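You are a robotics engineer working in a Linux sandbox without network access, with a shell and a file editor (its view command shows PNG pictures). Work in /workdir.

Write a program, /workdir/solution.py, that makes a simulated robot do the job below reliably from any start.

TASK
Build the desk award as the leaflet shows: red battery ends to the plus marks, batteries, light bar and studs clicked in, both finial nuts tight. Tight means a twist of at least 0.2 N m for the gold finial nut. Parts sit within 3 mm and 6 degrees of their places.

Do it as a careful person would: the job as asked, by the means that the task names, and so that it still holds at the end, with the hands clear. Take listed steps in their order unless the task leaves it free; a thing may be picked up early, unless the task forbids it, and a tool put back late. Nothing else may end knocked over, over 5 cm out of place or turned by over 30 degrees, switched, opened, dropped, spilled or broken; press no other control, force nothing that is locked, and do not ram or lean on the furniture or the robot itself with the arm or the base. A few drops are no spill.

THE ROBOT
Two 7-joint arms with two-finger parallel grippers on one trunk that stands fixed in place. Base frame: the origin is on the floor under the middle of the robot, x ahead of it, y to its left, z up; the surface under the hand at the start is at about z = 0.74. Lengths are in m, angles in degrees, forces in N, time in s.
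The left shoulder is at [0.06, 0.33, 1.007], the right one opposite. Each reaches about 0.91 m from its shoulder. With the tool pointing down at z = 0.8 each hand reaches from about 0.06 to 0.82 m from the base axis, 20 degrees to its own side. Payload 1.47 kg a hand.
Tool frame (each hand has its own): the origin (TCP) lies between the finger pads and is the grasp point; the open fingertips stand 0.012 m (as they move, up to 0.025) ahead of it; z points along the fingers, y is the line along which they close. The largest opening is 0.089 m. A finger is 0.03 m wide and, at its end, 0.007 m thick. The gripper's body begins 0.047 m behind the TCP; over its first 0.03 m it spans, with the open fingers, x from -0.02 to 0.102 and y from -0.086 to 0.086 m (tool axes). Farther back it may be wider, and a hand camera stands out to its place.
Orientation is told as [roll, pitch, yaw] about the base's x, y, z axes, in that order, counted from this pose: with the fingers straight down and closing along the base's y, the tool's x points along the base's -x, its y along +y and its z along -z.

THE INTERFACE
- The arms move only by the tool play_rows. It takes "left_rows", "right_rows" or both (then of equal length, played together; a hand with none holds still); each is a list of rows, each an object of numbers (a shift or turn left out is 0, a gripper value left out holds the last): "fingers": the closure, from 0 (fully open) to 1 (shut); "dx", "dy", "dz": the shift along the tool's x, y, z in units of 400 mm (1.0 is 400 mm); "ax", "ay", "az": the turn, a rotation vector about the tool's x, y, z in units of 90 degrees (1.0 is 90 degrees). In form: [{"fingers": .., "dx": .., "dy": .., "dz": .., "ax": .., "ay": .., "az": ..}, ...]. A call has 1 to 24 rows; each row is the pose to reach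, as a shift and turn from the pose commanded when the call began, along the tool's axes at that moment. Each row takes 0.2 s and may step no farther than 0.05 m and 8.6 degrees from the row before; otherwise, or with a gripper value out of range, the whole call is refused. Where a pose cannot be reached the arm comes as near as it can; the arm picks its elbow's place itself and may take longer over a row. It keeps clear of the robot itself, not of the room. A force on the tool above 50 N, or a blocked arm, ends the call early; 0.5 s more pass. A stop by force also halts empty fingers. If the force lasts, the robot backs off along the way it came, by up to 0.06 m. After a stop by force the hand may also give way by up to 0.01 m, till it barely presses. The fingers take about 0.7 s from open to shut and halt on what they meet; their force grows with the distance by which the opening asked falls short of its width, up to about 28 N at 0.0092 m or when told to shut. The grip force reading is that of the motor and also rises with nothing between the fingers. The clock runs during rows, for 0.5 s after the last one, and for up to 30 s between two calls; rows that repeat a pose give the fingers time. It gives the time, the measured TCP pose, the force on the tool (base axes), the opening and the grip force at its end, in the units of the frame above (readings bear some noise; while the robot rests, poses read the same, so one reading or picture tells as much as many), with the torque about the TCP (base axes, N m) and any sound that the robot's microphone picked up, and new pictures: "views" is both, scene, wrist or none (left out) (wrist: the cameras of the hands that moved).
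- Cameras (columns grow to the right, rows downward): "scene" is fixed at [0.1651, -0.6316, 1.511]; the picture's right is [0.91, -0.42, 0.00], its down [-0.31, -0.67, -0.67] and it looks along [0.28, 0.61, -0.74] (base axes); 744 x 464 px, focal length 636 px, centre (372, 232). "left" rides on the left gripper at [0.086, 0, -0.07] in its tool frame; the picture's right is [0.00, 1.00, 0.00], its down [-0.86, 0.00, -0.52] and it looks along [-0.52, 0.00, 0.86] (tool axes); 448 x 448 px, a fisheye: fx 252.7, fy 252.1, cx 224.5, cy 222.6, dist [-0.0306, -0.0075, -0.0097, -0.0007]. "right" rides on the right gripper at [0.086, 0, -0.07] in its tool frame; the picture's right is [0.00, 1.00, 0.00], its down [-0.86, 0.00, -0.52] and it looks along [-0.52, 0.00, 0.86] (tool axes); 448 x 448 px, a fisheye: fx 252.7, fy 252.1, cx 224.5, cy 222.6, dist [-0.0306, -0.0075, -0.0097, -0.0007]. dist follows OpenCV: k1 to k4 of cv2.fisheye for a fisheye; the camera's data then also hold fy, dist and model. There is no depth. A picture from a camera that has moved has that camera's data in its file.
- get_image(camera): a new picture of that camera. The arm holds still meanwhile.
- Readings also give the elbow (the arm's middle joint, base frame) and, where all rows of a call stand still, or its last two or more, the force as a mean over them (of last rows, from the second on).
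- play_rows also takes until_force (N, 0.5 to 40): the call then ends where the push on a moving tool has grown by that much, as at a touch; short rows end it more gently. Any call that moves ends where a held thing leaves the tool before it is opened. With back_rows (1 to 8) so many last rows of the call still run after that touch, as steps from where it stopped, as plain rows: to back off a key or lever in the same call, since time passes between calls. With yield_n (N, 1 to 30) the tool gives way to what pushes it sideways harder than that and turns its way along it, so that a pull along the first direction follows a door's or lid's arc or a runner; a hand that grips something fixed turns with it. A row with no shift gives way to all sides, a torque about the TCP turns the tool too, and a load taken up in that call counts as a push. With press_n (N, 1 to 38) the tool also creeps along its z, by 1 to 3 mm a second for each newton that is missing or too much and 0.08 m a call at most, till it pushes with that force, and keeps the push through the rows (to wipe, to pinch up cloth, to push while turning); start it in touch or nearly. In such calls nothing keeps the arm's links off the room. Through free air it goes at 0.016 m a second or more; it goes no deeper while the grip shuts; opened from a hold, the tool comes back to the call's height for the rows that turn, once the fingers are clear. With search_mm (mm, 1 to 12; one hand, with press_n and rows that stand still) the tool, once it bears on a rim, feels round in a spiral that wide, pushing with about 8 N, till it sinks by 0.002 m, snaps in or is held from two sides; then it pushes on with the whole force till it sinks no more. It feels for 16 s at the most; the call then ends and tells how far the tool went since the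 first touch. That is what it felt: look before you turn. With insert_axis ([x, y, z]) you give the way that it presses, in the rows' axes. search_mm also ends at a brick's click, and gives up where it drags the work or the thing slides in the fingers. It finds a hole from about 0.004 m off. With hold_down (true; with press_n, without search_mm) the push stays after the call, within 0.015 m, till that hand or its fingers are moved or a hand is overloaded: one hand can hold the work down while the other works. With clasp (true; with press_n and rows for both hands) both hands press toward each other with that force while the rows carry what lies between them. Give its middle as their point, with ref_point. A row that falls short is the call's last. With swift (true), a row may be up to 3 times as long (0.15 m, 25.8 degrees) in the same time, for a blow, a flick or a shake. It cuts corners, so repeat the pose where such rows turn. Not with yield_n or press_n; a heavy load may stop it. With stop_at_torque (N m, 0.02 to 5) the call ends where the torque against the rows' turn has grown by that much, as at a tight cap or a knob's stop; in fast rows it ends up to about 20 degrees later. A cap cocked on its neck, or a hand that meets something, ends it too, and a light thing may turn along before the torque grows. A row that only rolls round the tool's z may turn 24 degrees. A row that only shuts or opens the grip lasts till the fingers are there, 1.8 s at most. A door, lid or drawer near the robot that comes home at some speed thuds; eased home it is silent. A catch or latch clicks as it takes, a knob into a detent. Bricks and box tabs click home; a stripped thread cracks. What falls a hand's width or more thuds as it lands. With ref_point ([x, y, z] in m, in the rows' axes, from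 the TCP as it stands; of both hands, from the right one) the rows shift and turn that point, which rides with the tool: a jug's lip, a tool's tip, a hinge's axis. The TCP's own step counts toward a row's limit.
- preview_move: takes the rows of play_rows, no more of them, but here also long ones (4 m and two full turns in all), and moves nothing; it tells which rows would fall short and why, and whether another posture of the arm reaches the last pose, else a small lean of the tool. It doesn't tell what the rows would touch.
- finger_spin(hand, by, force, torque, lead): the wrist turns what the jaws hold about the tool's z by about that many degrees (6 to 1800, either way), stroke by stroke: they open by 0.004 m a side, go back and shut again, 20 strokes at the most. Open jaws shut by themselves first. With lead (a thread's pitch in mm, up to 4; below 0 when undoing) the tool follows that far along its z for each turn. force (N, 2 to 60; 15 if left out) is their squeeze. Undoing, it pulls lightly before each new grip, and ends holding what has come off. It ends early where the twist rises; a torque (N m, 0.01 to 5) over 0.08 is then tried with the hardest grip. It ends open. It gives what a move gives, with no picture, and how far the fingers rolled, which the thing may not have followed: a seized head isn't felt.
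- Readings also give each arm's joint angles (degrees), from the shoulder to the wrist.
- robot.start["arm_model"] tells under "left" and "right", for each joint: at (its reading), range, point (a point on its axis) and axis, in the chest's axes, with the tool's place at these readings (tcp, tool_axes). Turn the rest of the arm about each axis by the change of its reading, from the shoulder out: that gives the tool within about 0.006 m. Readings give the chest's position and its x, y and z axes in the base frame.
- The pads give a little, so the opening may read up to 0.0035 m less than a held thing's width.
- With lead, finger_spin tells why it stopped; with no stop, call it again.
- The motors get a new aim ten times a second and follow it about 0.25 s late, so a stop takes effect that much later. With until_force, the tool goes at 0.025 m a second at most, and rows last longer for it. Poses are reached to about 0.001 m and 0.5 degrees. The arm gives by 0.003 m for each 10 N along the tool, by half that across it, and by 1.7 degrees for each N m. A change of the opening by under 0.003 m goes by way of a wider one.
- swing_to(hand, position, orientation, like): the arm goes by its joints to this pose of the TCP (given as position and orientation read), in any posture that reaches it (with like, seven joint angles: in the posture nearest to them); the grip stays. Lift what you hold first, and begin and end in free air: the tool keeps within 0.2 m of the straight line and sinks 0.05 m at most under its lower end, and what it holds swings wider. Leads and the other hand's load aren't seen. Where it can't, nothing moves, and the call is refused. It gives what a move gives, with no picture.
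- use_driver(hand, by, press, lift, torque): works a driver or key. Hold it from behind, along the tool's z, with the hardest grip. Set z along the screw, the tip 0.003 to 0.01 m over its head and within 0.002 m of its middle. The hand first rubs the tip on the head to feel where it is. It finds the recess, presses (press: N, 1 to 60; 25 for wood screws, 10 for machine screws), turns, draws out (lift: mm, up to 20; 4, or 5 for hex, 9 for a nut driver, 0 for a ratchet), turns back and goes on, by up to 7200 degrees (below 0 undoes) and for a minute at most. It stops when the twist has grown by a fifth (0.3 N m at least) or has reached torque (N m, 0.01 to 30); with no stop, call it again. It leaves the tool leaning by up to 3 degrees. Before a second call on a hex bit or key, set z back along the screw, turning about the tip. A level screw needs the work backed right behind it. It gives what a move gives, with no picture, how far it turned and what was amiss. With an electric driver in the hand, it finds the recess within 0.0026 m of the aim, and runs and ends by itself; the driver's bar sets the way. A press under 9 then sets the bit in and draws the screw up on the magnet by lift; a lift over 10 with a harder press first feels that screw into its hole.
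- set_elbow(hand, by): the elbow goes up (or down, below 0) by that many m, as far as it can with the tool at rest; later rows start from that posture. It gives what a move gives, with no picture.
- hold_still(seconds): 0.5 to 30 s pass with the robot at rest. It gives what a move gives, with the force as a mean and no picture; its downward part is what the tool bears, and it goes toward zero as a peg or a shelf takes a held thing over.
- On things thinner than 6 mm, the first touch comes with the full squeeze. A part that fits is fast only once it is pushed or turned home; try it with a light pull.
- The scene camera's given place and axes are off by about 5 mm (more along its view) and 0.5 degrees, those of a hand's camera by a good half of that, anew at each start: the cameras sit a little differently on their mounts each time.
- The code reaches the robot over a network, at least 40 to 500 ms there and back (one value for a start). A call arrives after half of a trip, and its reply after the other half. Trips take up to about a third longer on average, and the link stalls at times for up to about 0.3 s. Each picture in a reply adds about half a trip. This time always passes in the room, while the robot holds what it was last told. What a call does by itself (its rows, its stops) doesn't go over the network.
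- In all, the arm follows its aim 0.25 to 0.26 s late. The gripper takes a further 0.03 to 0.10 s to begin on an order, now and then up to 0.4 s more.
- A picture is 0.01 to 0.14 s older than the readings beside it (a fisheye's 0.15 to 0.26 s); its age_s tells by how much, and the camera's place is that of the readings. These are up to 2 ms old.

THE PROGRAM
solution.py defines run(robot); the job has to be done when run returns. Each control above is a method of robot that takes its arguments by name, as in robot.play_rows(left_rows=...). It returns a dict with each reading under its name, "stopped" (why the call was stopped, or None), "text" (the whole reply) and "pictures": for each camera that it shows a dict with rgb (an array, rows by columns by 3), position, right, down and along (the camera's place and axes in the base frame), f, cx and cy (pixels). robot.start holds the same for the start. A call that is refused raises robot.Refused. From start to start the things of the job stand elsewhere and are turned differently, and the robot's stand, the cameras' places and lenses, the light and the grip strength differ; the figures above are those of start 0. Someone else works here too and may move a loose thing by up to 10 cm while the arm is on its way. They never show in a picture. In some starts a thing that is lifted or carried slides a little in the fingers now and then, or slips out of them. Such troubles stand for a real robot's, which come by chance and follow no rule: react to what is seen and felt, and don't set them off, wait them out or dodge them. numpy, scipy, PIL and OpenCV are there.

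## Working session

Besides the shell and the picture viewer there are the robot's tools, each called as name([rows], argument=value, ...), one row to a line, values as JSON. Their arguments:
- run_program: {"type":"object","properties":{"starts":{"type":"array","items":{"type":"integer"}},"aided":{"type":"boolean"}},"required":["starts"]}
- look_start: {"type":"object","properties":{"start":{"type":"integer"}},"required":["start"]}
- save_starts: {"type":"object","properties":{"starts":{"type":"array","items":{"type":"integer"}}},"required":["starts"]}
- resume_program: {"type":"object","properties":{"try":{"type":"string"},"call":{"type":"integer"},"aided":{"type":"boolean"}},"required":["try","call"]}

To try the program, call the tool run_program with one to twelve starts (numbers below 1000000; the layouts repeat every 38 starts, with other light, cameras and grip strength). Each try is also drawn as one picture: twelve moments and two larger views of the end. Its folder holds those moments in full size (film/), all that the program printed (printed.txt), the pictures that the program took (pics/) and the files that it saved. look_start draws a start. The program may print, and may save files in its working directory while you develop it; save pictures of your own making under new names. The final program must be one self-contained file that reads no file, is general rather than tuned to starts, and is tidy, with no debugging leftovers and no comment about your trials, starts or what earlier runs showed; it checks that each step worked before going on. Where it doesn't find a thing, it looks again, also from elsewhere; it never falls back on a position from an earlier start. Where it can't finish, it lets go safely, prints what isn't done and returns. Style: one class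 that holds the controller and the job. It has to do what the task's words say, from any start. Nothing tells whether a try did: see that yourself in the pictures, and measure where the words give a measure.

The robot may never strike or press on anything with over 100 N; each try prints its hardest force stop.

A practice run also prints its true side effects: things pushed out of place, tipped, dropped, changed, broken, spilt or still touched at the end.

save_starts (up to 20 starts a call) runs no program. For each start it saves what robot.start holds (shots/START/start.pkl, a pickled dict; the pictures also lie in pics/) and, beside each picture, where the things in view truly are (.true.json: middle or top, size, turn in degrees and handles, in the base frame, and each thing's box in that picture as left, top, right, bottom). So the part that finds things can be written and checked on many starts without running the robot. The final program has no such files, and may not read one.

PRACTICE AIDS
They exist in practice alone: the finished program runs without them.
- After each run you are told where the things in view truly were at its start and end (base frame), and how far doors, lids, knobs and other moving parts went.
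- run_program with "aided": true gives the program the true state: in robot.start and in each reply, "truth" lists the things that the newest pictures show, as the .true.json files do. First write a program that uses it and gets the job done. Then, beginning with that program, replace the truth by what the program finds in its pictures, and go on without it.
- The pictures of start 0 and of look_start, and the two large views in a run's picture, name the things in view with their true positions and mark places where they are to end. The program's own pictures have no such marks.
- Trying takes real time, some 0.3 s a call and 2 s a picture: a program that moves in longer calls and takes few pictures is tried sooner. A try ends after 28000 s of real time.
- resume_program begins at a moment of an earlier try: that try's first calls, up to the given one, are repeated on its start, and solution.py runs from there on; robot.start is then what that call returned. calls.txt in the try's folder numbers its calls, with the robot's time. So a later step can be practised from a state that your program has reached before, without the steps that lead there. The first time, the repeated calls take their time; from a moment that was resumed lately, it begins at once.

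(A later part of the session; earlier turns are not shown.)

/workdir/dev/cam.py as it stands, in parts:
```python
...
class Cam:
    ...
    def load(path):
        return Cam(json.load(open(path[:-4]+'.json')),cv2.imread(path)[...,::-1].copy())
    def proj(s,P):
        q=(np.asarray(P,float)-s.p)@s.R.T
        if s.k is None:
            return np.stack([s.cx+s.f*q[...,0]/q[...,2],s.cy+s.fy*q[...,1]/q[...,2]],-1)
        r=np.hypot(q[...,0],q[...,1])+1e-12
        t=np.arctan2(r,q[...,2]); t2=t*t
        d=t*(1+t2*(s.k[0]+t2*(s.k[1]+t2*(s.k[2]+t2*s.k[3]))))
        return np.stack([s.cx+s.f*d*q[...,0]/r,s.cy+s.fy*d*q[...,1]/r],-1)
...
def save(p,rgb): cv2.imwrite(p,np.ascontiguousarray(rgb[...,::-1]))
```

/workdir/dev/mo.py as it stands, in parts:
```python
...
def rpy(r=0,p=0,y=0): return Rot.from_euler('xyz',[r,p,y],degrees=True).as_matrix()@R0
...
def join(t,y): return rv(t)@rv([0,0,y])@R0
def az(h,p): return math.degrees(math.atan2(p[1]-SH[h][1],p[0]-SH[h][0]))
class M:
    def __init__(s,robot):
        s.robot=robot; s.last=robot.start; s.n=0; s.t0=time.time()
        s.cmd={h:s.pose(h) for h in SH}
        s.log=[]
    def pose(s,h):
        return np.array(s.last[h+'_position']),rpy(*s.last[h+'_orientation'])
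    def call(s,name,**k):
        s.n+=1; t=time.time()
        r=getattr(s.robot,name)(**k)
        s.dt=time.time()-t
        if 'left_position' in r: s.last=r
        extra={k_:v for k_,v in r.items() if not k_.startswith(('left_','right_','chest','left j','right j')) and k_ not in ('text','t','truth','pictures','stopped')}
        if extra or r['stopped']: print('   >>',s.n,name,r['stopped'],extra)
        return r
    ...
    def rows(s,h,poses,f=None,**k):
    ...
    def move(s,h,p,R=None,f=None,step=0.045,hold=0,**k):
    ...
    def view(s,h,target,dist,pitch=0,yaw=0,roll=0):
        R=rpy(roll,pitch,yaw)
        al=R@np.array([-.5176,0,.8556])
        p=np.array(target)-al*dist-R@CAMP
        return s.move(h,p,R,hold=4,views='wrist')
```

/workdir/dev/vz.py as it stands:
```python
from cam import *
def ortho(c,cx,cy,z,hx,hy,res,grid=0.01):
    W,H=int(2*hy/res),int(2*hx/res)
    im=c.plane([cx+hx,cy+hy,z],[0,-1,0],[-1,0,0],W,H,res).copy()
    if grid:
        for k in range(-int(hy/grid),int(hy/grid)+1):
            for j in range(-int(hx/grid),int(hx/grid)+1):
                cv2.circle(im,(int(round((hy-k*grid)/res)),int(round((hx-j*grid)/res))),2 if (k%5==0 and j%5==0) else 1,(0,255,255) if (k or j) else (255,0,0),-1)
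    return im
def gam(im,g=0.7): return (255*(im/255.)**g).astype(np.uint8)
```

View /workdir/tmp/a.png

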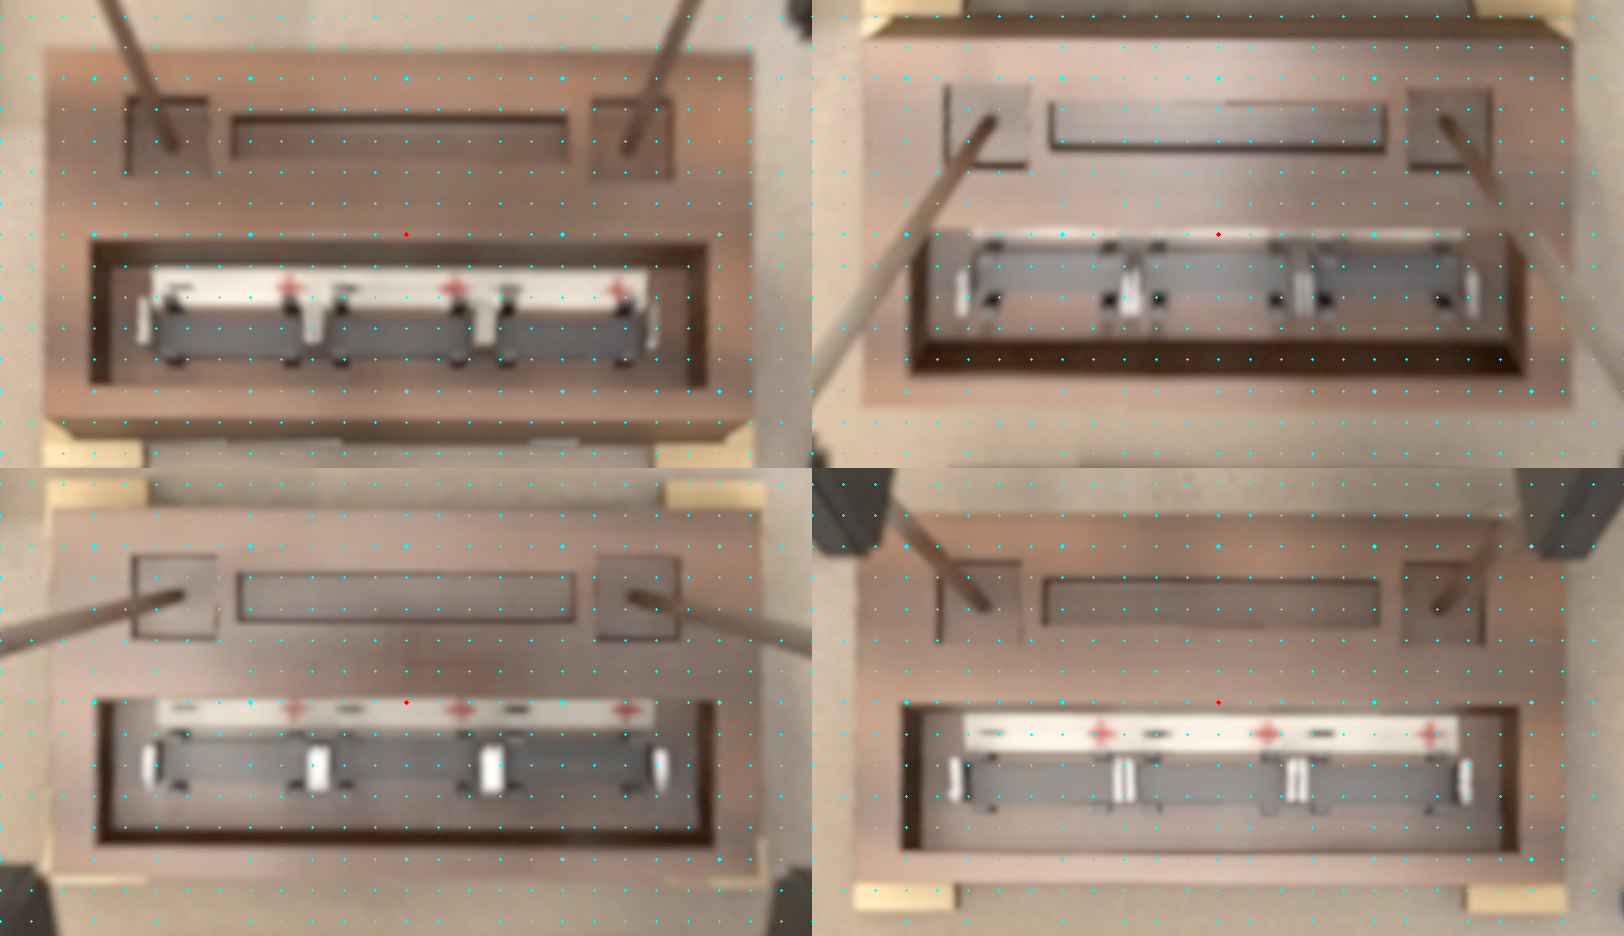

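```bash
cd /workdir/dev; cat > fit0.py <<'E'
from vz import *
import glob, pickle
from scipy.spatial.transform import Rotation as Rot
from scipy.optimize import least_squares
from scipy.ndimage import map_coordinates
def segs(a,b,n,trim=.08):
    a=np.array(a,float);b=np.array(b,float);u=np.linspace(trim,1-trim,n)[:,None]
    return a+(b-a)*u,np.tile((b-a)/np.linalg.norm(b-a),(n,1))
def rect(cx,cy,z,hx,hy,nx,ny):
    c=[(cx-hx,cy-hy,z),(cx+hx,cy-hy,z),(cx+hx,cy+hy,z),(cx-hx,cy+hy,z)]
    return [segs(c[i],c[(i+1)%4],nx if i%2==0 else ny,.15 if (nx if i%2==0 else ny)<6 else .05) for i in range(4)]
def adj(c,e):
    d=Cam.__new__(Cam); d.__dict__=dict(c.__dict__)
    d.p=c.p+c.R.T@e[:3]; d.R=Rot.from_rotvec(e[3:]).as_matrix()@c.R
    return d
def feat(rgb):
    f=cv2.GaussianBlur(rgb.astype(np.float32),(0,0),0.7)
    return f
def search(c,P,T,rng):
    if not hasattr(c,'F'): c.F=feat(c.rgb)
    uv=c.proj(P); t=c.proj(P+T*1e-4)-uv; t/=np.linalg.norm(t,axis=1,keepdims=True)+1e-12
    n=np.stack([-t[:,1],t[:,0]],1)
    s=np.arange(-rng-1.5,rng+1.51,.5)
    acc=0
    for o in (-1.5,0,1.5):
        q=(uv[:,None]+n[:,None]*s[None,:,None]+t[:,None]*o).astype(np.float32)
        acc=acc+cv2.remap(c.F,q[...,0],q[...,1],cv2.INTER_CUBIC)
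    acc/=3
    g=np.linalg.norm(acc[:,2:]-acc[:,:-2],axis=-1); s=s[1:-1]
    pk=(g[:,1:-1]>=g[:,:-2])&(g[:,1:-1]>g[:,2:])
    sc=g[:,1:-1]*pk*np.exp(-.5*(s[1:-1]/(rng*.7))**2)
    i=sc.argmax(1)+1; r=np.arange(len(i))
    a,b,d=g[r,i-1],g[r,i],g[r,i+1]
    off=s[i]+.5*np.clip(.5*(a-d)/(a-2*b+d-1e-9),-1,1)
    w=np.clip(b*(sc.max(1)>0)/25,0,1)**1.0*(b>6)
    w*=(uv[:,0]>5)&(uv[:,0]<443)&(uv[:,1]>5)&(uv[:,1]<360)&(np.hypot(uv[:,0]-224,uv[:,1]-224)<235)
    return uv+n*off[:,None],n,w
def fingers_mask(uv):
    return (uv[:,1]>255)&((uv[:,0]<150)|(uv[:,0]>300))
E
cat > fitbase.py <<'E'
from fit0 import *
G=dict(x0=0.,y0=0.,top=.777,hx=.06,hy=.115,wx=-.025,whx=.024,why=.1,floor=.760,sx=.032,shx=.008,shy=.055,sd=.004,ky=.074,kh=.0135,kd=.003,lx=-.009,lhx=.006,lhy=.082,rr=.003,rtop=.912,kx=.032,ry=.074,rx=.032)
keys=list(G)
def model(g,cp):
    E=[];t=g['top']
    E+=rect(0,0,t,g['hx'],g['hy'],10,20)
    def pocket(cx,cy,hx,hy,d,nx,ny):
        rim=rect(cx,cy,t,hx,hy,nx,ny); fl=rect(cx,cy,t-d,hx,hy,nx,ny)
        # wall i visible if the camera is on its inner side
        vis=[cp[1]-(cy-hy),(cx+hx)-cp[0],(cy+hy)-cp[1],cp[0]-(cx-hx)]
        for i in range(4):
            sep=vis[i]/(cp[2]-t)*d
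            E.append(rim[i]+(sep>.002,)); E.append(fl[i]+(sep>.002,))
    pocket(g['wx'],0,g['whx'],g['why'],t-g['floor'],5,16)
    pocket(g['sx'],0,g['shx'],g['shy'],g['sd'],3,12)
    for s in (1,-1): pocket(g['kx'],s*g['ky'],g['kh'],g['kh'],g['kd'],4,4)
    lab=rect(g['lx'],0,g['floor']+.0005,g['lhx'],g['lhy'],3,12)
    ok=(cp[0]-(g['wx']+g['whx']))/(cp[2]-t)*(t-g['floor'])<.001
    E+=[l+(ok,) for l in lab]
    for s in (1,-1):
        c=np.array([g['rx'],s*g['ry'],0]); d=(c-cp)*[1,1,0]; d/=np.linalg.norm(d); n=np.array([-d[1],d[0],0])
        for k in (1,-1): E.append(segs(c+k*n*g['rr']+[0,0,t+.02],c+k*n*g['rr']+[0,0,g['rtop']],14))
        E.append((np.array([c+d*g['rr']+[0,0,g['rtop']]]*3),np.array([n]*3),True))
    P=np.vstack([e[0] for e in E]);T=np.vstack([e[1] for e in E]);V=np.concatenate([np.full(len(e[0]),e[2] if len(e)>2 else True) for e in E])
    return P,T,V
views=[];org={12:(.473,.08),14:(.423,.08),31:(.423,.03)}
k=0
for st in org:
    for h in ('right','left'):
        for f in sorted(glob.glob(f'../runs/005_start{st}/pics/*_{h}.png'))[1:9]:
            views.append((k,np.array([*org[st],0]),Cam.load(f)))
        k+=1
for v in views: v[2].F=feat(v[2].rgb)
x=np.concatenate([[G[k] for k in keys],np.zeros(36)])
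def un(x): return dict(zip(keys,x)),x[len(keys):].reshape(6,6)
for rng in (7,6,5,4,3,2,2,1.5):
    g,e=un(x); ms=[]
    for k,o,c in views:
        o=o+[g['x0'],g['y0'],0]; d=adj(c,e[k]); P,T,V=model(g,d.p-o)
        q,n,w=search(d,P+o,T,rng); w=w*V*~fingers_mask(q); ms.append((q,n,w))
    x0=x.copy()
    def res(x):
        g,e=un(x); r=[]
        for (k,o,c),(q,n,w) in zip(views,ms):
            o=o+[g['x0'],g['y0'],0]; d=adj(c,e[k]); P,T,V=model(g,d.p-o)
            r.append(((d.proj(P+o)-q)*n).sum(1))
        return np.concatenate(r)
    r=res(x); w=np.concatenate([m[2] for m in ms])
    J=np.stack([(res(x+np.eye(len(x))[i]*1e-5)-r)/1e-5 for i in range(len(x))],1)
    dx=np.zeros(len(x))
    for it in range(6):
        rr=r+J@dx; ww=w/(1+(rr/(rng*.25))**2)
        dx=-np.linalg.solve((J.T*ww)@J+np.eye(len(x))*1e4*(np.arange(len(x))<len(keys))*(100 if rng>5 else 1)+np.eye(len(x)),(J.T*ww)@r)
    x=x+dx
    print(rng,np.median(np.abs(rr[w>.3])),(w>.3).sum())
g,e=un(x)
print({k:round(v*1000,2) for k,v in g.items()})
print(np.round(e[:,:3]*1000,2),np.round(np.degrees(e[:,3:]),2))
pickle.dump((g,e),open('../tmp/basefit.pkl','wb'))
out=[]
for i in (0,4,26,39):
    k,o,c=views[i]; o=o+[g['x0'],g['y0'],0]; d=adj(c,e[k]); P,T,V=model(g,d.p-o)
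    im=cv2.resize(gam(c.rgb[90:360,60:390]),None,fx=2.5,fy=2.5,interpolation=cv2.INTER_CUBIC)
    for p in d.proj(P+o)[V]: cv2.circle(im,(int((p[0]-60+.5)*2.5),int((p[1]-90+.5)*2.5)),1,(0,255,0),-1)
    out.append(im)
save('../tmp/a.png',np.vstack([np.hstack(out[:2]),np.hstack(out[2:])]))
E
time python3 fitbase.py
```

```text
7 0.6546222663354158 8254
6 0.48859197811365296 7468
5 0.41131047406324706 7427
4 0.3810660067636716 7389
3 0.36748054639310856 7334
2 0.352425642428055 7254
2 0.35147295129837625 7247
1.5 0.3439194681787705 7171
{'x0': np.float64(2.36), 'y0': np.float64(0.59), 'top': np.float64(779.44), 'hx': np.float64(58.97), 'hy': np.float64(113.24), 'wx': np.float64(-25.64), 'whx': np.float64(23.57), 'why': np.float64(98.4), 'floor': np.float64(762.53), 'sx': np.float64(31.84), 'shx': np.float64(7.84), 'shy': np.float64(54.62), 'sd': np.float64(0.15), 'ky': np.float64(73.71), 'kh': np.float64(14.94), 'kd': np.float64(0.19), 'lx': np.float64(-8.52), 'lhx': np.float64(6.2), 'lhy': np.float64(84.09), 'rr': np.float64(2.74), 'rtop': np.float64(908.55), 'kx': np.float64(30.61), 'ry': np.float64(74.3), 'rx': np.float64(30.56)}
[[ 2.01 -1.9   2.43]
 [ 1.02 -0.46  2.16]
 [-2.04  1.97  4.64]
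 [-3.04  1.    5.37]
 [-0.2  -1.81  2.93]
 [ 1.26 -0.94  3.2 ]] [[ 0.47 -0.14 -0.1 ]
 [ 0.11 -0.15  0.04]
 [ 0.29  0.23  0.33]
 [ 0.19 -0.42  0.13]
 [ 0.6   0.17  0.18]
 [-0.01 -0.25  0.  ]]
real	0m27.688s
user	0m28.547s
sys	0m0.332s
```

```bash
cd /workdir; python3 - <<'E'
s=open('dev/mo.py').read()
s=s.replace("class M:","LOG=open('log.txt','w')\ndef print(*a):\n    LOG.write(' '.join(map(str,a))+'\\n'); LOG.flush()\nclass M:")
s=s.replace("if extra or r['stopped']:","extra.pop('taken',None)\n        if extra or r['stopped']:")
s+='''    def grip(s,h,w=None,**k):
        f=1.0 if w is None else float(np.clip(1-w/0.0888,0,1))
        r=s.rows(h,[s.cmd[h]]*3,f,**k); s.show(h,'grip'); return r
    def fine(s,h,p,R=None,**k):
        p=np.array(p,float)
        s.move(h,p,R,hold=2,**k)
        e=p-s.pose(h)[0]
        if np.abs(e).max()>.0004: s.move(h,s.cmd[h][0]+e*.8,hold=1,**k)
'''
open('dev/mo.py','w').write(s)
E
cat dev/mo.py > solution.py; cat >> solution.py <<'E'
def run(robot):
    m=M(robot)
    B=np.array([0.425,0.03,0.779])
    m.move('left',[0.3,0.5,1.05],rpy(0,0,90))
    m.move('right',[0.36,0.03,1.0])
    for t,d,p,y in [((-.025,0,-.012),.13,15,0),((-.025,-.04,-.012),.125,0,0),((0,0,0),.15,10,0),((-.025,0,-.012),.33,0,0),((0.05,0.08,0),.33,0,0),((0.0,-0.1,0),.33,0,0)]:
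        m.view('right',B+t,d,p,y)
    m.view('right',B+[.03,0,.1],.2,-25,0)
    def look(h,v,yaws):
        sg=1 if v=='left' else -1
        H=np.array([0.38,-sg*0.03,1.03])
        for i,(yaw,tilt) in enumerate(yaws):
            m.move(h,H,join(np.array([sg*tilt,0,0.]),yaw),hold=3)
            if i==0:
                m.view(v,H-[0,0,.02],.18,-59,-90*sg)
            else: m.call('get_image',camera=v)
            print('SEEN',m.n,m.pose(h)[0],m.last[h+'_orientation'])
        m.move(v,[0.36,sg*.42,1.08],rpy(0,0,-90*sg))
    def show(h,v,xy,z,yaw,w,yaws):
        m.move(h,[*xy,1.0],rpy(0,0,yaw),f=1-w/.0888)
        m.fine(h,[*xy,z]); m.grip(h); m.move(h,[*xy,1.0],hold=2,views='wrist')
        look(h,v,yaws)
        m.move(h,[*xy,1.0],rpy(0,0,yaw)); m.fine(h,[*xy,z+.0005]); m.grip(h,w); m.move(h,[*xy,1.0])
    m.move('right',[0.36,-0.2,1.05],rpy(0,0,-90))
    m.move('left',[0.36,.42,1.08],rpy(0,0,-90))
    Y=[(90,0),(90,70)]
    show('right','left',(0.357,-0.131),.749+.027,0,.045,Y)
    show('right','left',(0.247,0.0),.749+.027,0,.045,Y)
    show('right','left',(0.376,-0.219),.749+.027,-48,.035,[(180,0),(90,0)])
    show('right','left',(0.505,-0.16),.869-.005,-90,.05,[(90,0),(90,60)])
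    show('right','left',(0.45,-0.3),.79+.015,-90,.04,[(180,0),(90,0),(90,60)])
    show('right','left',(0.303,0.03),.749+.027,-90,.05,[(180,0),(90,70)])
    m.move('right',[0.36,-.42,1.08],rpy(0,0,90))
    show('left','right',(0.27,0.28),.749+.03,90,.075,[(180,0),(270,0),(270,70)])
    show('left','right',(0.334,0.345),.749+.027,80,.04,[(180,0),(270,0),(270,70)])
    show('left','right',(0.557,0.339),.749+.034,103,.03,[(180,0),(0,0),(270,70)])
    show('left','right',(0.499,0.28),.819+.005,90,.03,[(180,0),(0,0),(270,0)])
    print('real',time.time()-m.t0)
E
```

```text
(no output)
```

run_program(starts=[31])

```text
start 31: the program ran to its end; ended at 453 s after 194 calls; force stops 2, the hardest at 74 N; side effects: none; picture: runs/006_start31/film.png
truly, at the start (base frame, m): maple battery cover middle [0.27, 0.28, 0.76], turned -90.0 degrees; grooved maple pillar middle [0.505, -0.16, 0.809], turned -90.0 degrees; grooved maple pillar middle [0.505, -0.23, 0.809], turned 90.0 degrees; blue play panel middle [0.499, 0.28, 0.784], turned -90.0 degrees; walnut middle rail middle [0.334, 0.345, 0.755], turned -100.0 degrees; gold name panel middle [0.557, 0.339, 0.759], turned -77.0 degrees; walnut top beam middle [0.303, 0.03, 0.756], turned -90.0 degrees; gold star crest middle [0.45, -0.3, 0.78], turned -90.0 degrees; green battery cell middle [0.376, -0.219, 0.756], turned -48.0 degrees; green battery cell middle [0.514, -0.301, 0.756], turned -100.0 degrees; green battery cell middle [0.357, -0.316, 0.756], turned -105.0 degrees; blue star stud middle [0.357, -0.131, 0.754], turned 23.0 degrees; blue star stud middle [0.318, -0.218, 0.754], turned -18.0 degrees; blue star stud middle [0.534, -0.37, 0.745], turned 134.0 degrees; gold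 finial nut middle [0.238, -0.377, 0.754], turned 28.0 degrees; gold finial nut middle [0.247, 0.0, 0.763], turned 27.0 degrees
truly, at the end (base frame, m): maple battery cover middle [0.27, 0.273, 0.76], turned -90.0 degrees; grooved maple pillar middle [0.504, -0.16, 0.809], turned -83.0 degrees; grooved maple pillar middle [0.504, -0.229, 0.809], turned 91.0 degrees; blue play panel middle [0.499, 0.281, 0.784], turned -90.0 degrees; walnut middle rail middle [0.334, 0.345, 0.755], turned -100.0 degrees; gold name panel middle [0.29, 0.007, 0.766], turned 72.0 degrees; walnut top beam middle [0.299, 0.031, 0.756], turned -92.0 degrees; gold star crest middle [0.449, -0.299, 0.78], turned -90.0 degrees; green battery cell middle [0.375, -0.218, 0.756], turned -48.0 degrees; green battery cell middle [0.474, -0.3, 0.756], turned -91.0 degrees; green battery cell middle [0.355, -0.315, 0.756], turned -105.0 degrees; blue star stud middle [0.357, -0.131, 0.754], turned 22.0 degrees; blue star stud middle [0.317, -0.217, 0.754], turned -18.0 degrees; blue star stud middle [0.534, -0.37, 0.745], turned 134.0 degrees; gold finial nut middle [0.238, -0.377, 0.754], turned 28.0 degrees; gold finial nut middle [0.263, 0.005, 0.763], turned 39.0 degrees
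```

```bash
cd /workdir; d=$(ls -d runs/* | tail -1); ls $d; grep -E '>>|grip|real' $d/log.txt | cut -c1-180 | sed 's/ J .*//'; ls $d/pics | grep png | tr '\n' ' '
```

```text
calls.txt
film
film.png
log.txt
pics
printed.txt
solution.py
16 grip r t 40.2 dt 10.3 p [ 0.3574 -0.1356  0.7758] err [ 0.2 -5.5 -0.2] [-1.1  0.2  0. ] F [-1.4, -12.6, 4.3] T [-0.24, -0.03, 0.1] w 0.0271 20.4
27 grip r t 69.1 dt 2.5 p [ 0.3576 -0.1317  0.7809] err [ 1.1 -0.9  7.9] [-0.4  0.   0. ] F [-1.2, -0.1, 0.1] T [-0.01, 0.01, 0.04] w 0.0447 0.1
34 grip r t 85.8 dt 1.3 p [ 2.471e-01 -5.000e-04  7.757e-01] err [-0.4  0.5  0.2] [ 0.  -0.2  0.2] F [-0.8, -0.3, 0.0] T [0.01, 0.02, 0.0] w 0.0261 20.6
   >> 42 play_rows None {'right hand out of reach, approached as far as the arm can': "row 18 (row 18: the arm would meet the robot's body; short by 0.005 m and 4.0 degrees)"}
   >> 43 play_rows None {'right hand out of reach, approached as far as the arm can': "row 1 (row 1: the arm would meet the robot's body; short by 0.021 m and 0.0 degrees)"}
   >> 44 play_rows None {'right hand out of reach, approached as far as the arm can': "row 1 (row 1: the arm would meet the robot's body; short by 0.041 m and 0.0 degrees)"}
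   >> 45 play_rows None {'heard': 'thud'}
45 grip r t 112.0 dt 1.4 p [ 2.654e-01 -6.000e-04  9.810e-01] err [ 33.   -1.  368.1] [ 9.49 -1.1  12.34] F [-0.4, -0.4, 0.6] T [0.04, -0.01, -0.01] w 0.0457 0.1
   >> 46 play_rows None {'right hand out of reach, approached as far as the arm can': "row 9 (row 9: the arm would meet the robot's body; short by 0.035 m and 0.0 degrees)"}
51 grip r t 129.4 dt 0.7 p [ 0.3954 -0.1885  0.836 ] err [ 79.2  43.5 300.6] [ 9.49 -1.07 12.4 ] F [0.4, -0.4, -0.1] T [-0.02, 0.03, 0.0] w 0.0 15.4
   >> 53 play_rows None {'right hand out of reach, approached as far as the arm can': 'row 11 (row 11: the arm is stretched; short by 0.013 m and 8.0 degrees)'}
   >> 58 play_rows None {'right hand out of reach, approached as far as the arm can': 'row 3 (row 3: the arm is stretched; short by 0.012 m and 8.0 degrees)'}
61 grip r t 153.2 dt 1.4 p [0.4951 0.0362 0.8627] err [177.5 346.  349.2] [   1.44   14.98 -171.  ] F [0.0, 0.1, 0.1] T [-0.03, 0.0, 0.03] w 0.0347 0.0
66 grip r t 163.9 dt 1.2 p [ 0.1978 -0.205   0.92  ] err [-446.9  -74.9  307.2] [   1.88   14.72 -170.86] F [1.1, 0.6, -0.2] T [0.0, -0.01, -0.01] w 0.0 16.8
   >> 71 play_rows None {'right hand out of reach, approached as far as the arm can': 'row 1 (row 1: the arm is stretched; short by 0.002 m and 8.0 degrees)'}
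78 grip r t 195.9 dt 1.8 p [0.1161 0.2115 1.2376] err [-540.5  376.4  785.9] [  -4.41   98.8  -140.98] F [1.2, 0.4, 0.6] T [-0.02, -0.02, 0.01] w 0.0495 0.1
   >> 80 play_rows None {'right hand out of reach, approached as far as the arm can': 'row 4 (row 4: the arm is stretched; short by 0.031 m and 0.0 degrees)'}
   >> 82 play_rows None {'right hand out of reach, approached as far as the arm can': 'row 10 (row 10: the arm is stretched; short by 0.034 m and 0.0 degrees)'}
83 grip r t 207.1 dt 1.6 p [0.227  0.332  1.4634] err [-308.4  827.9 1187. ] [  -4.6    98.77 -140.98] F [-0.2, 0.2, 1.0] T [-0.01, 0.02, 0.0] w 0.0 17.6
   >> 84 play_rows None {'right hand out of reach, approached as far as the arm can': 'row 14 (row 14: the arm is stretched; short by 0.01 m and 0.0 degrees)'}
   >> 93 play_rows None {'right hand out of reach, approached as far as the arm can': 'row 9 (row 9: the arm is stretched; short by 0.006 m and 3.0 degrees)'}
   >> 94 play_rows None {'right hand out of reach, approached as far as the arm can': 'row 1 (row 1: the arm is stretched; short by 0.006 m and 3.0 degrees)'}
97 grip r t 240.9 dt 0.9 p [ 0.398  -0.1503  0.8937] err [-68.8 192.7 379.5] [ 24.61  13.37 -44.47] F [-0.2, 1.6, 0.6] T [-0.04, -0.03, 0.01] w 0.04 0.0
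   >> 99 play_rows None {'right hand out of reach, approached as far as the arm can': 'row 1 (row 1: the arm is stretched; short by 0.039 m and 0.0 degrees)'}
102 grip r t 252.1 dt 0.9 p [0.4968 0.099  0.979 ] err [ 295.  -140.3  497.8] [ 24.77  13.38 -44.62] F [-0.3, -0.7, 0.6] T [0.0, 0.02, 0.01] w 0.0002 17.3
   >> 104 play_rows None {'right hand out of reach, approached as far as the arm can': 'row 2 (row 2: the arm is stretched; short by 0.004 m and 2.0 degrees)'}
   >> 106 play_rows None {'right hand out of reach, approached as far as the arm can': 'row 3 (row 3: the arm is stretched; short by 0.002 m and 6.0 degrees)'}
   >> 113 play_rows stopped in row 7 (right hand): the force on the tool passed its limit at 63 N (the readings are from after the stop); the commanded pose is now the measured one
   >> 114 play_rows None {'stops so far': '1, the hardest at 63 N'}
114 grip r t 278.1 dt 2.7 p [ 0.8001 -0.2329  1.0438] err [ 1.  -2.8  2.8] [ 1.21 -2.05 -0.61] F [-0.7, -0.6, 0.3] T [-0.01, 0.02, 0.0] w 0.0497 0.0
   >> 115 play_rows stopped in row 5 (right hand): the force on the tool passed its limit at 74 N (the readings are from after the stop); the commanded pose is now the measured one
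   >> 116 play_rows None {'stops so far': '2, the hardest at 74 N'}
   >> 117 play_rows None {'stops so far': '2, the hardest at 74 N'}
   >> 118 play_rows None {'stops so far': '2, the hardest at 74 N'}
   >> 119 play_rows None {'stops so far': '2, the hardest at 74 N'}
   >> 120 play_rows None {'stops so far': '2, the hardest at 74 N'}
   >> 121 play_rows None {'stops so far': '2, the hardest at 74 N'}
   >> 122 play_rows None {'stops so far': '2, the hardest at 74 N'}
   >> 123 play_rows None {'stops so far': '2, the hardest at 74 N'}
123 grip l t 300.0 dt 2.3 p [0.271  0.28   0.7798] err [0.9 0.5 1.4] [-0.1 -0.  -0. ] F [0.5, -0.1, 1.2] T [0.14, 0.0, 0.07] w 0.056 21.0
   >> 124 play_rows None {'stops so far': '2, the hardest at 74 N'}
   >> 125 play_rows None {'stops so far': '2, the hardest at 74 N'}
   >> 126 play_rows None {'stops so far': '2, the hardest at 74 N'}
   >> 127 play_rows None {'stops so far': '2, the hardest at 74 N'}
   >> 129 play_rows None {'stops so far': '2, the hardest at 74 N'}
   >> 131 play_rows None {'stops so far': '2, the hardest at 74 N'}
   >> 132 play_rows None {'stops so far': '2, the hardest at 74 N'}
   >> 133 play_rows None {'stops so far': '2, the hardest at 74 N'}
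   >> 134 play_rows None {'stops so far': '2, the hardest at 74 N'}
   >> 135 play_rows None {'stops so far': '2, the hardest at 74 N'}
   >> 136 play_rows None {'stops so far': '2, the hardest at 74 N'}
136 grip l t 330.0 dt 2.6 p [0.27   0.2794 0.7833] err [-0.2 -1.2  7.2] [-0.2 -0.   0.2] F [0.6, -0.3, 0.4] T [-0.02, 0.02, 0.0] w 0.0755 0.1
   >> 137 play_rows None {'stops so far': '2, the hardest at 74 N'}
   >> 138 play_rows None {'stops so far': '2, the hardest at 74 N'}
   >> 139 play_rows None {'stops so far': '2, the hardest at 74 N'}
   >> 140 play_rows None {'stops so far': '2, the hardest at 74 N'}
   >> 141 play_rows None {'stops so far': '2, the hardest at 74 N'}
141 grip l t 337.3 dt 1.5 p [0.3339 0.3455 0.7758] err [0.5 0.5 1.4] [-0.08  0.12 -0.  ] F [0.6, 0.0, 0.2] T [-0.01, -0.03, 0.02] w 0.016 20.4
   >> 142 play_rows None {'stops so far': '2, the hardest at 74 N'}
   >> 143 play_rows None {'stops so far': '2, the hardest at 74 N'}
   >> 144 play_rows None {'stops so far': '2, the hardest at 74 N'}
   >> 145 play_rows None {'stops so far': '2, the hardest at 74 N'}
   >> 147 play_rows None {'stops so far': '2, the hardest at 74 N'}
   >> 149 play_rows None {'stops so far': '2, the hardest at 74 N'}
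   >> 150 play_rows None {'stops so far': '2, the hardest at 74 N'}
   >> 151 play_rows None {'stops so far': '2, the hardest at 74 N'}
   >> 152 play_rows None {'stops so far': '2, the hardest at 74 N'}
   >> 153 play_rows None {'stops so far': '2, the hardest at 74 N'}
   >> 154 play_rows None {'stops so far': '2, the hardest at 74 N'}
154 grip l t 367.2 dt 0.9 p [0.334  0.3449 0.7765] err [0.5 0.5 0.9] [-0.26  0.25 -0.1 ] F [0.5, -0.4, -0.8] T [-0.01, -0.04, 0.0] w 0.0401 0.0
   >> 155 play_rows None {'stops so far': '2, the hardest at 74 N'}
   >> 156 play_rows None {'stops so far': '2, the hardest at 74 N'}
   >> 157 play_rows None {'stops so far': '2, the hardest at 74 N'}
   >> 158 play_rows None {'stops so far': '2, the hardest at 74 N'}
   >> 159 play_rows None {'stops so far': '2, the hardest at 74 N'}
159 grip l t 374.9 dt 1.8 p [0.5569 0.3386 0.7831] err [-0.1 -0.6  1.7] [-0.02  0.1  -0.1 ] F [0.6, 0.8, 0.7] T [-0.03, -0.01, -0.01] w 0.0061 20.2
   >> 160 play_rows None {'stops so far': '2, the hardest at 74 N'}
   >> 161 play_rows None {'stops so far': '2, the hardest at 74 N'}
   >> 162 play_rows None {'stops so far': '2, the hardest at 74 N'}
   >> 163 play_rows None {'stops so far': '2, the hardest at 74 N'}
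   >> 164 play_rows None {'stops so far': '2, the hardest at 74 N'}
   >> 166 play_rows None {'stops so far': '2, the hardest at 74 N'}
   >> 167 play_rows stopped in row 9 (left hand): the held thing left the tool; the commanded pose is now the measured one {'heard': 'thud, thud', 'stops so far': '2, the hardest a
   >> 169 play_rows None {'stops so far': '2, the hardest at 74 N'}
   >> 170 play_rows None {'stops so far': '2, the hardest at 74 N'}
   >> 171 play_rows None {'stops so far': '2, the hardest at 74 N'}
   >> 172 play_rows None {'stops so far': '2, the hardest at 74 N'}
   >> 173 play_rows None {'stops so far': '2, the hardest at 74 N'}
173 grip l t 409.4 dt 1.1 p [0.5565 0.3389 0.7836] err [-1.5 -1.  -0.7] [ 0.  0. -0.] F [-0.3, -1.3, 0.0] T [0.01, -0.04, -0.01] w 0.0302 0.0
   >> 174 play_rows None {'stops so far': '2, the hardest at 74 N'}
   >> 175 play_rows None {'stops so far': '2, the hardest at 74 N'}
   >> 176 play_rows None {'stops so far': '2, the hardest at 74 N'}
   >> 177 play_rows None {'stops so far': '2, the hardest at 74 N'}
   >> 178 play_rows None {'stops so far': '2, the hardest at 74 N'}
178 grip l t 416.3 dt 2.1 p [0.4991 0.2797 0.8235] err [-1.3  0.2 -0.1] [-0.1 -0.1  0.2] F [0.1, -0.8, 0.5] T [0.01, 0.02, 0.0] w 0.0077 21.2
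   >> 179 play_rows None {'stops so far': '2, the hardest at 74 N'}
   >> 180 play_rows None {'stops so far': '2, the hardest at 74 N'}
   >> 181 play_rows None {'stops so far': '2, the hardest at 74 N'}
   >> 182 play_rows None {'stops so far': '2, the hardest at 74 N'}
   >> 183 play_rows None {'stops so far': '2, the hardest at 74 N'}
   >> 185 play_rows None {'stops so far': '2, the hardest at 74 N'}
   >> 186 play_rows None {'stops so far': '2, the hardest at 74 N'}
   >> 188 play_rows None {'stops so far': '2, the hardest at 74 N'}
   >> 189 play_rows None {'stops so far': '2, the hardest at 74 N'}
   >> 190 play_rows None {'stops so far': '2, the hardest at 74 N'}
   >> 191 play_rows None {'stops so far': '2, the hardest at 74 N'}
   >> 192 play_rows None {'stops so far': '2, the hardest at 74 N'}
   >> 193 play_rows None {'stops so far': '2, the hardest at 74 N'}
193 grip l t 451.4 dt 1.7 p [0.4991 0.28   0.8242] err [-0.3  0.   0.3] [0.1 0.  0.1] F [0.0, 0.0, -0.3] T [0.0, -0.01, -0.04] w 0.0295 0.0
   >> 194 play_rows None {'stops so far': '2, the hardest at 74 N'}
real 426.8135974407196
000_left.png 000_right.png 000_scene.png 003_right.png 005_right.png 006_right.png 007_right.png 009_right.png 010_right.png 011_right.png 023_right.png 027_left.png 030_left.png 048_right.png 052_left.png 055_left.png 071_right.png 074_left.png 077_left.png 090_right.png 094_left.png 096_left.png 111_right.png 115_left.png 117_left.png 119_left.png 133_right.png 136_left.png 139_left.png 157_left.png 160_right.png 162_right.png 164_right.png 177_left.png 180_right.png 182_right.png 184_right.png 197_left.png 200_right.png 203_right.png 206_right.png 218_left.png 220_right.png 224_right.png 227_right.png 
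```

```bash
cd /workdir/dev; python3 -c "
from vz import *
d='../runs/006_start31/pics/'
def z(n,c,s=3): return cv2.resize(gam(Cam.load(d+n+'.png').rgb[::-1,::-1])[c[0]:c[1],c[2]:c[3]],None,fx=s,fy=s,interpolation=cv2.INTER_CUBIC)
c=(160,290,164,284);c2=(160,290,44,404);c3=(160,290,104,344)
r1=np.hstack([z(n,c) for n in ('027_left','030_left','052_left','055_left')])
r2=np.hstack([z('160_right',c2),z('162_right',c)])
r3=np.hstack([z('164_right',c2),z('182_right',c)])
r4=np.hstack([z('180_right',c3),z('184_right',c3)])
save('../tmp/a.png',np.vstack([r1,r2,r3,r4]))
c=Cam.load(d+'003_right.png');c2=Cam.load(d+'005_right.png')
save('../tmp/b.png',np.vstack([gam(ortho(c,.400,.03,.77,.03,.11,0.00014)),gam(ortho(c2,.400,.03,.763,.03,.11,0.00014))]))
"
```

```text
(no output)
```

View /workdir/tmp/a.png

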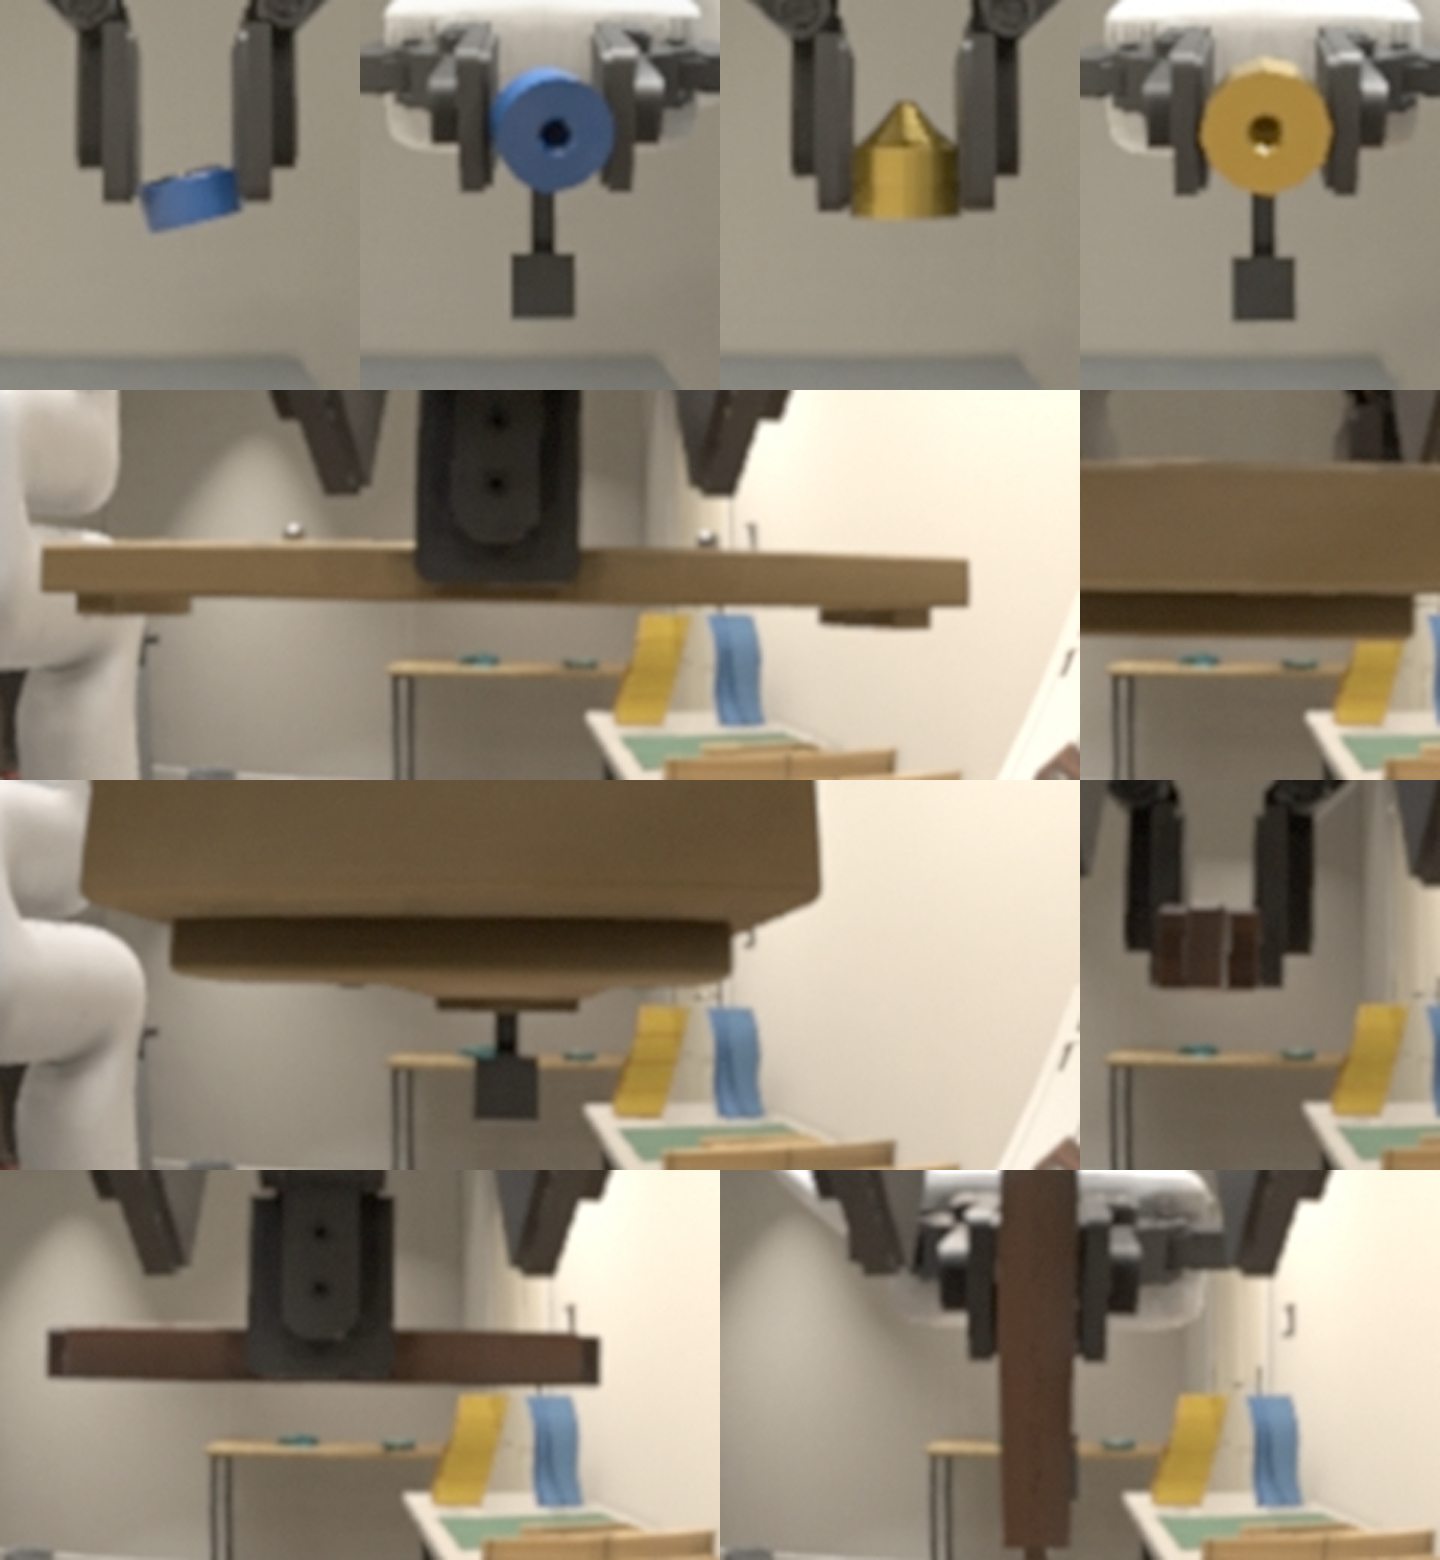

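View /workdir/tmp/b.png

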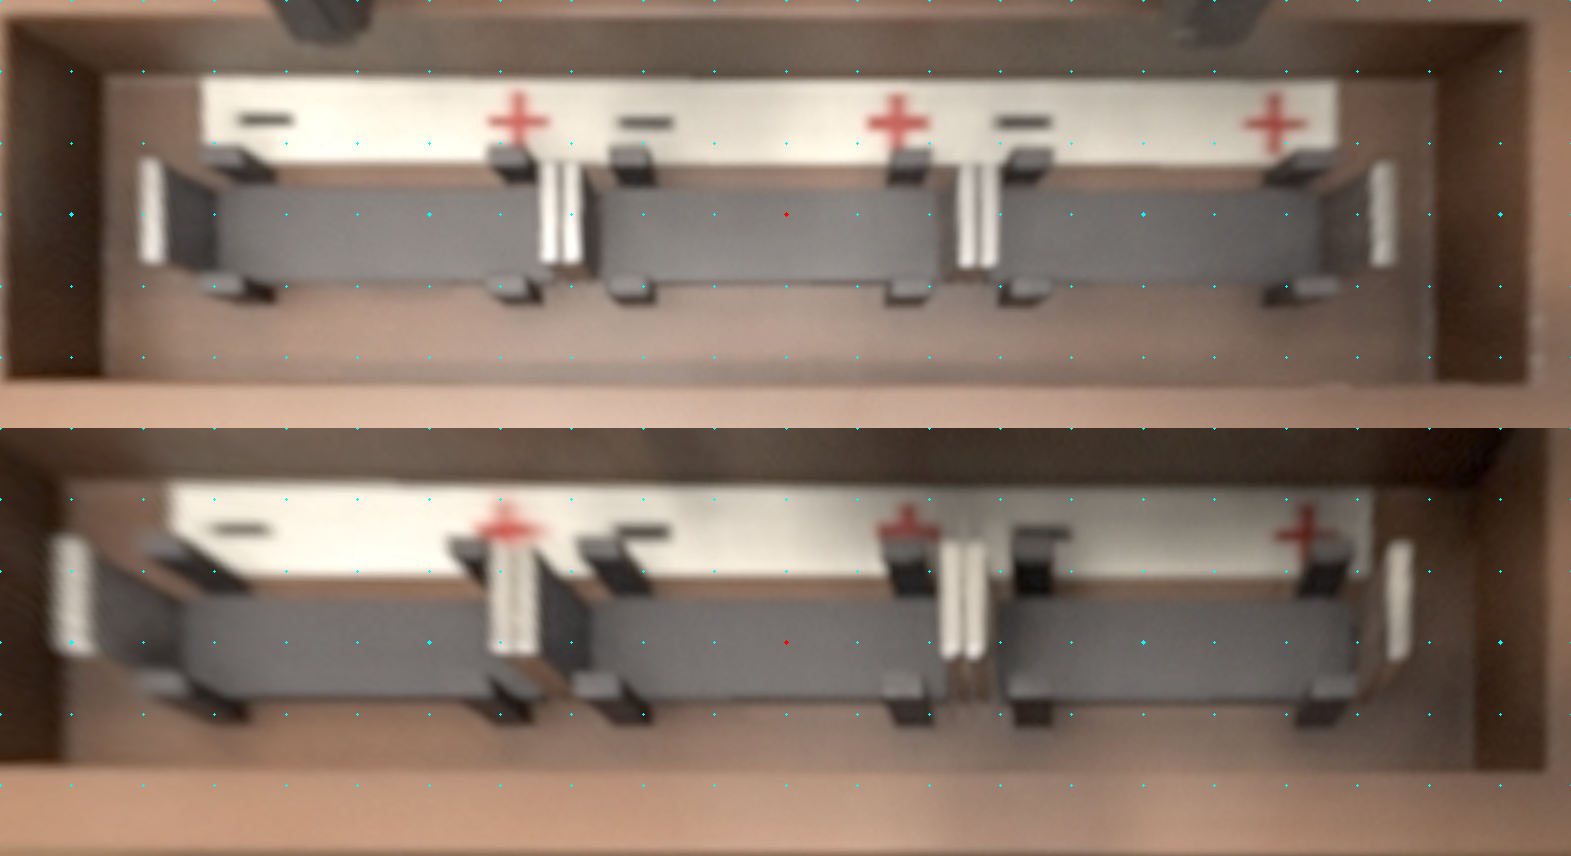

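```bash
cd /workdir/dev; python3 -c "
from vz import *
import pickle
d='../runs/006_start31/pics/'
def z(n,c,s=2): return cv2.resize(gam(Cam.load(d+n+'.png').rgb[::-1,::-1])[c[0]:c[1],c[2]:c[3]],None,fx=s,fy=s,interpolation=cv2.INTER_CUBIC)
c3=(160,330,94,354)
r1=np.hstack([z(n,c3) for n in ('200_right','220_right','224_right')])
allt=pickle.load(open('../tmp/allt.pkl','rb'))
ims=[]
for i in range(38):
    pil=max([t for t in allt[i] if 'pillar' in t['name']],key=lambda t:t['centre'][1])['centre']
    bx,by=pil[0]-.08,pil[1]+.19
    cs=[Cam.load(f'../shots/{i}/pics/000_{h}.png') for h in ('left','right')]
    c=min(cs,key=lambda c:abs(c.p[1]-by))
    im=ortho(c,bx-.018,by,.763,.025,.104,0.0008,0); cv2.putText(im,str(i),(0,12),0,.45,(0,255,0),1); ims.append(im)
ims+= [ims[0]*0]*4
r2=np.vstack([np.hstack(ims[i:i+6]) for i in range(0,42,6)])
print(r1.shape,r2.shape)
save('../tmp/a.png',np.vstack([r1[:,:r2.shape[1]],r2]))
"
```

```text
(340, 1560, 3) (434, 1560, 3)
```

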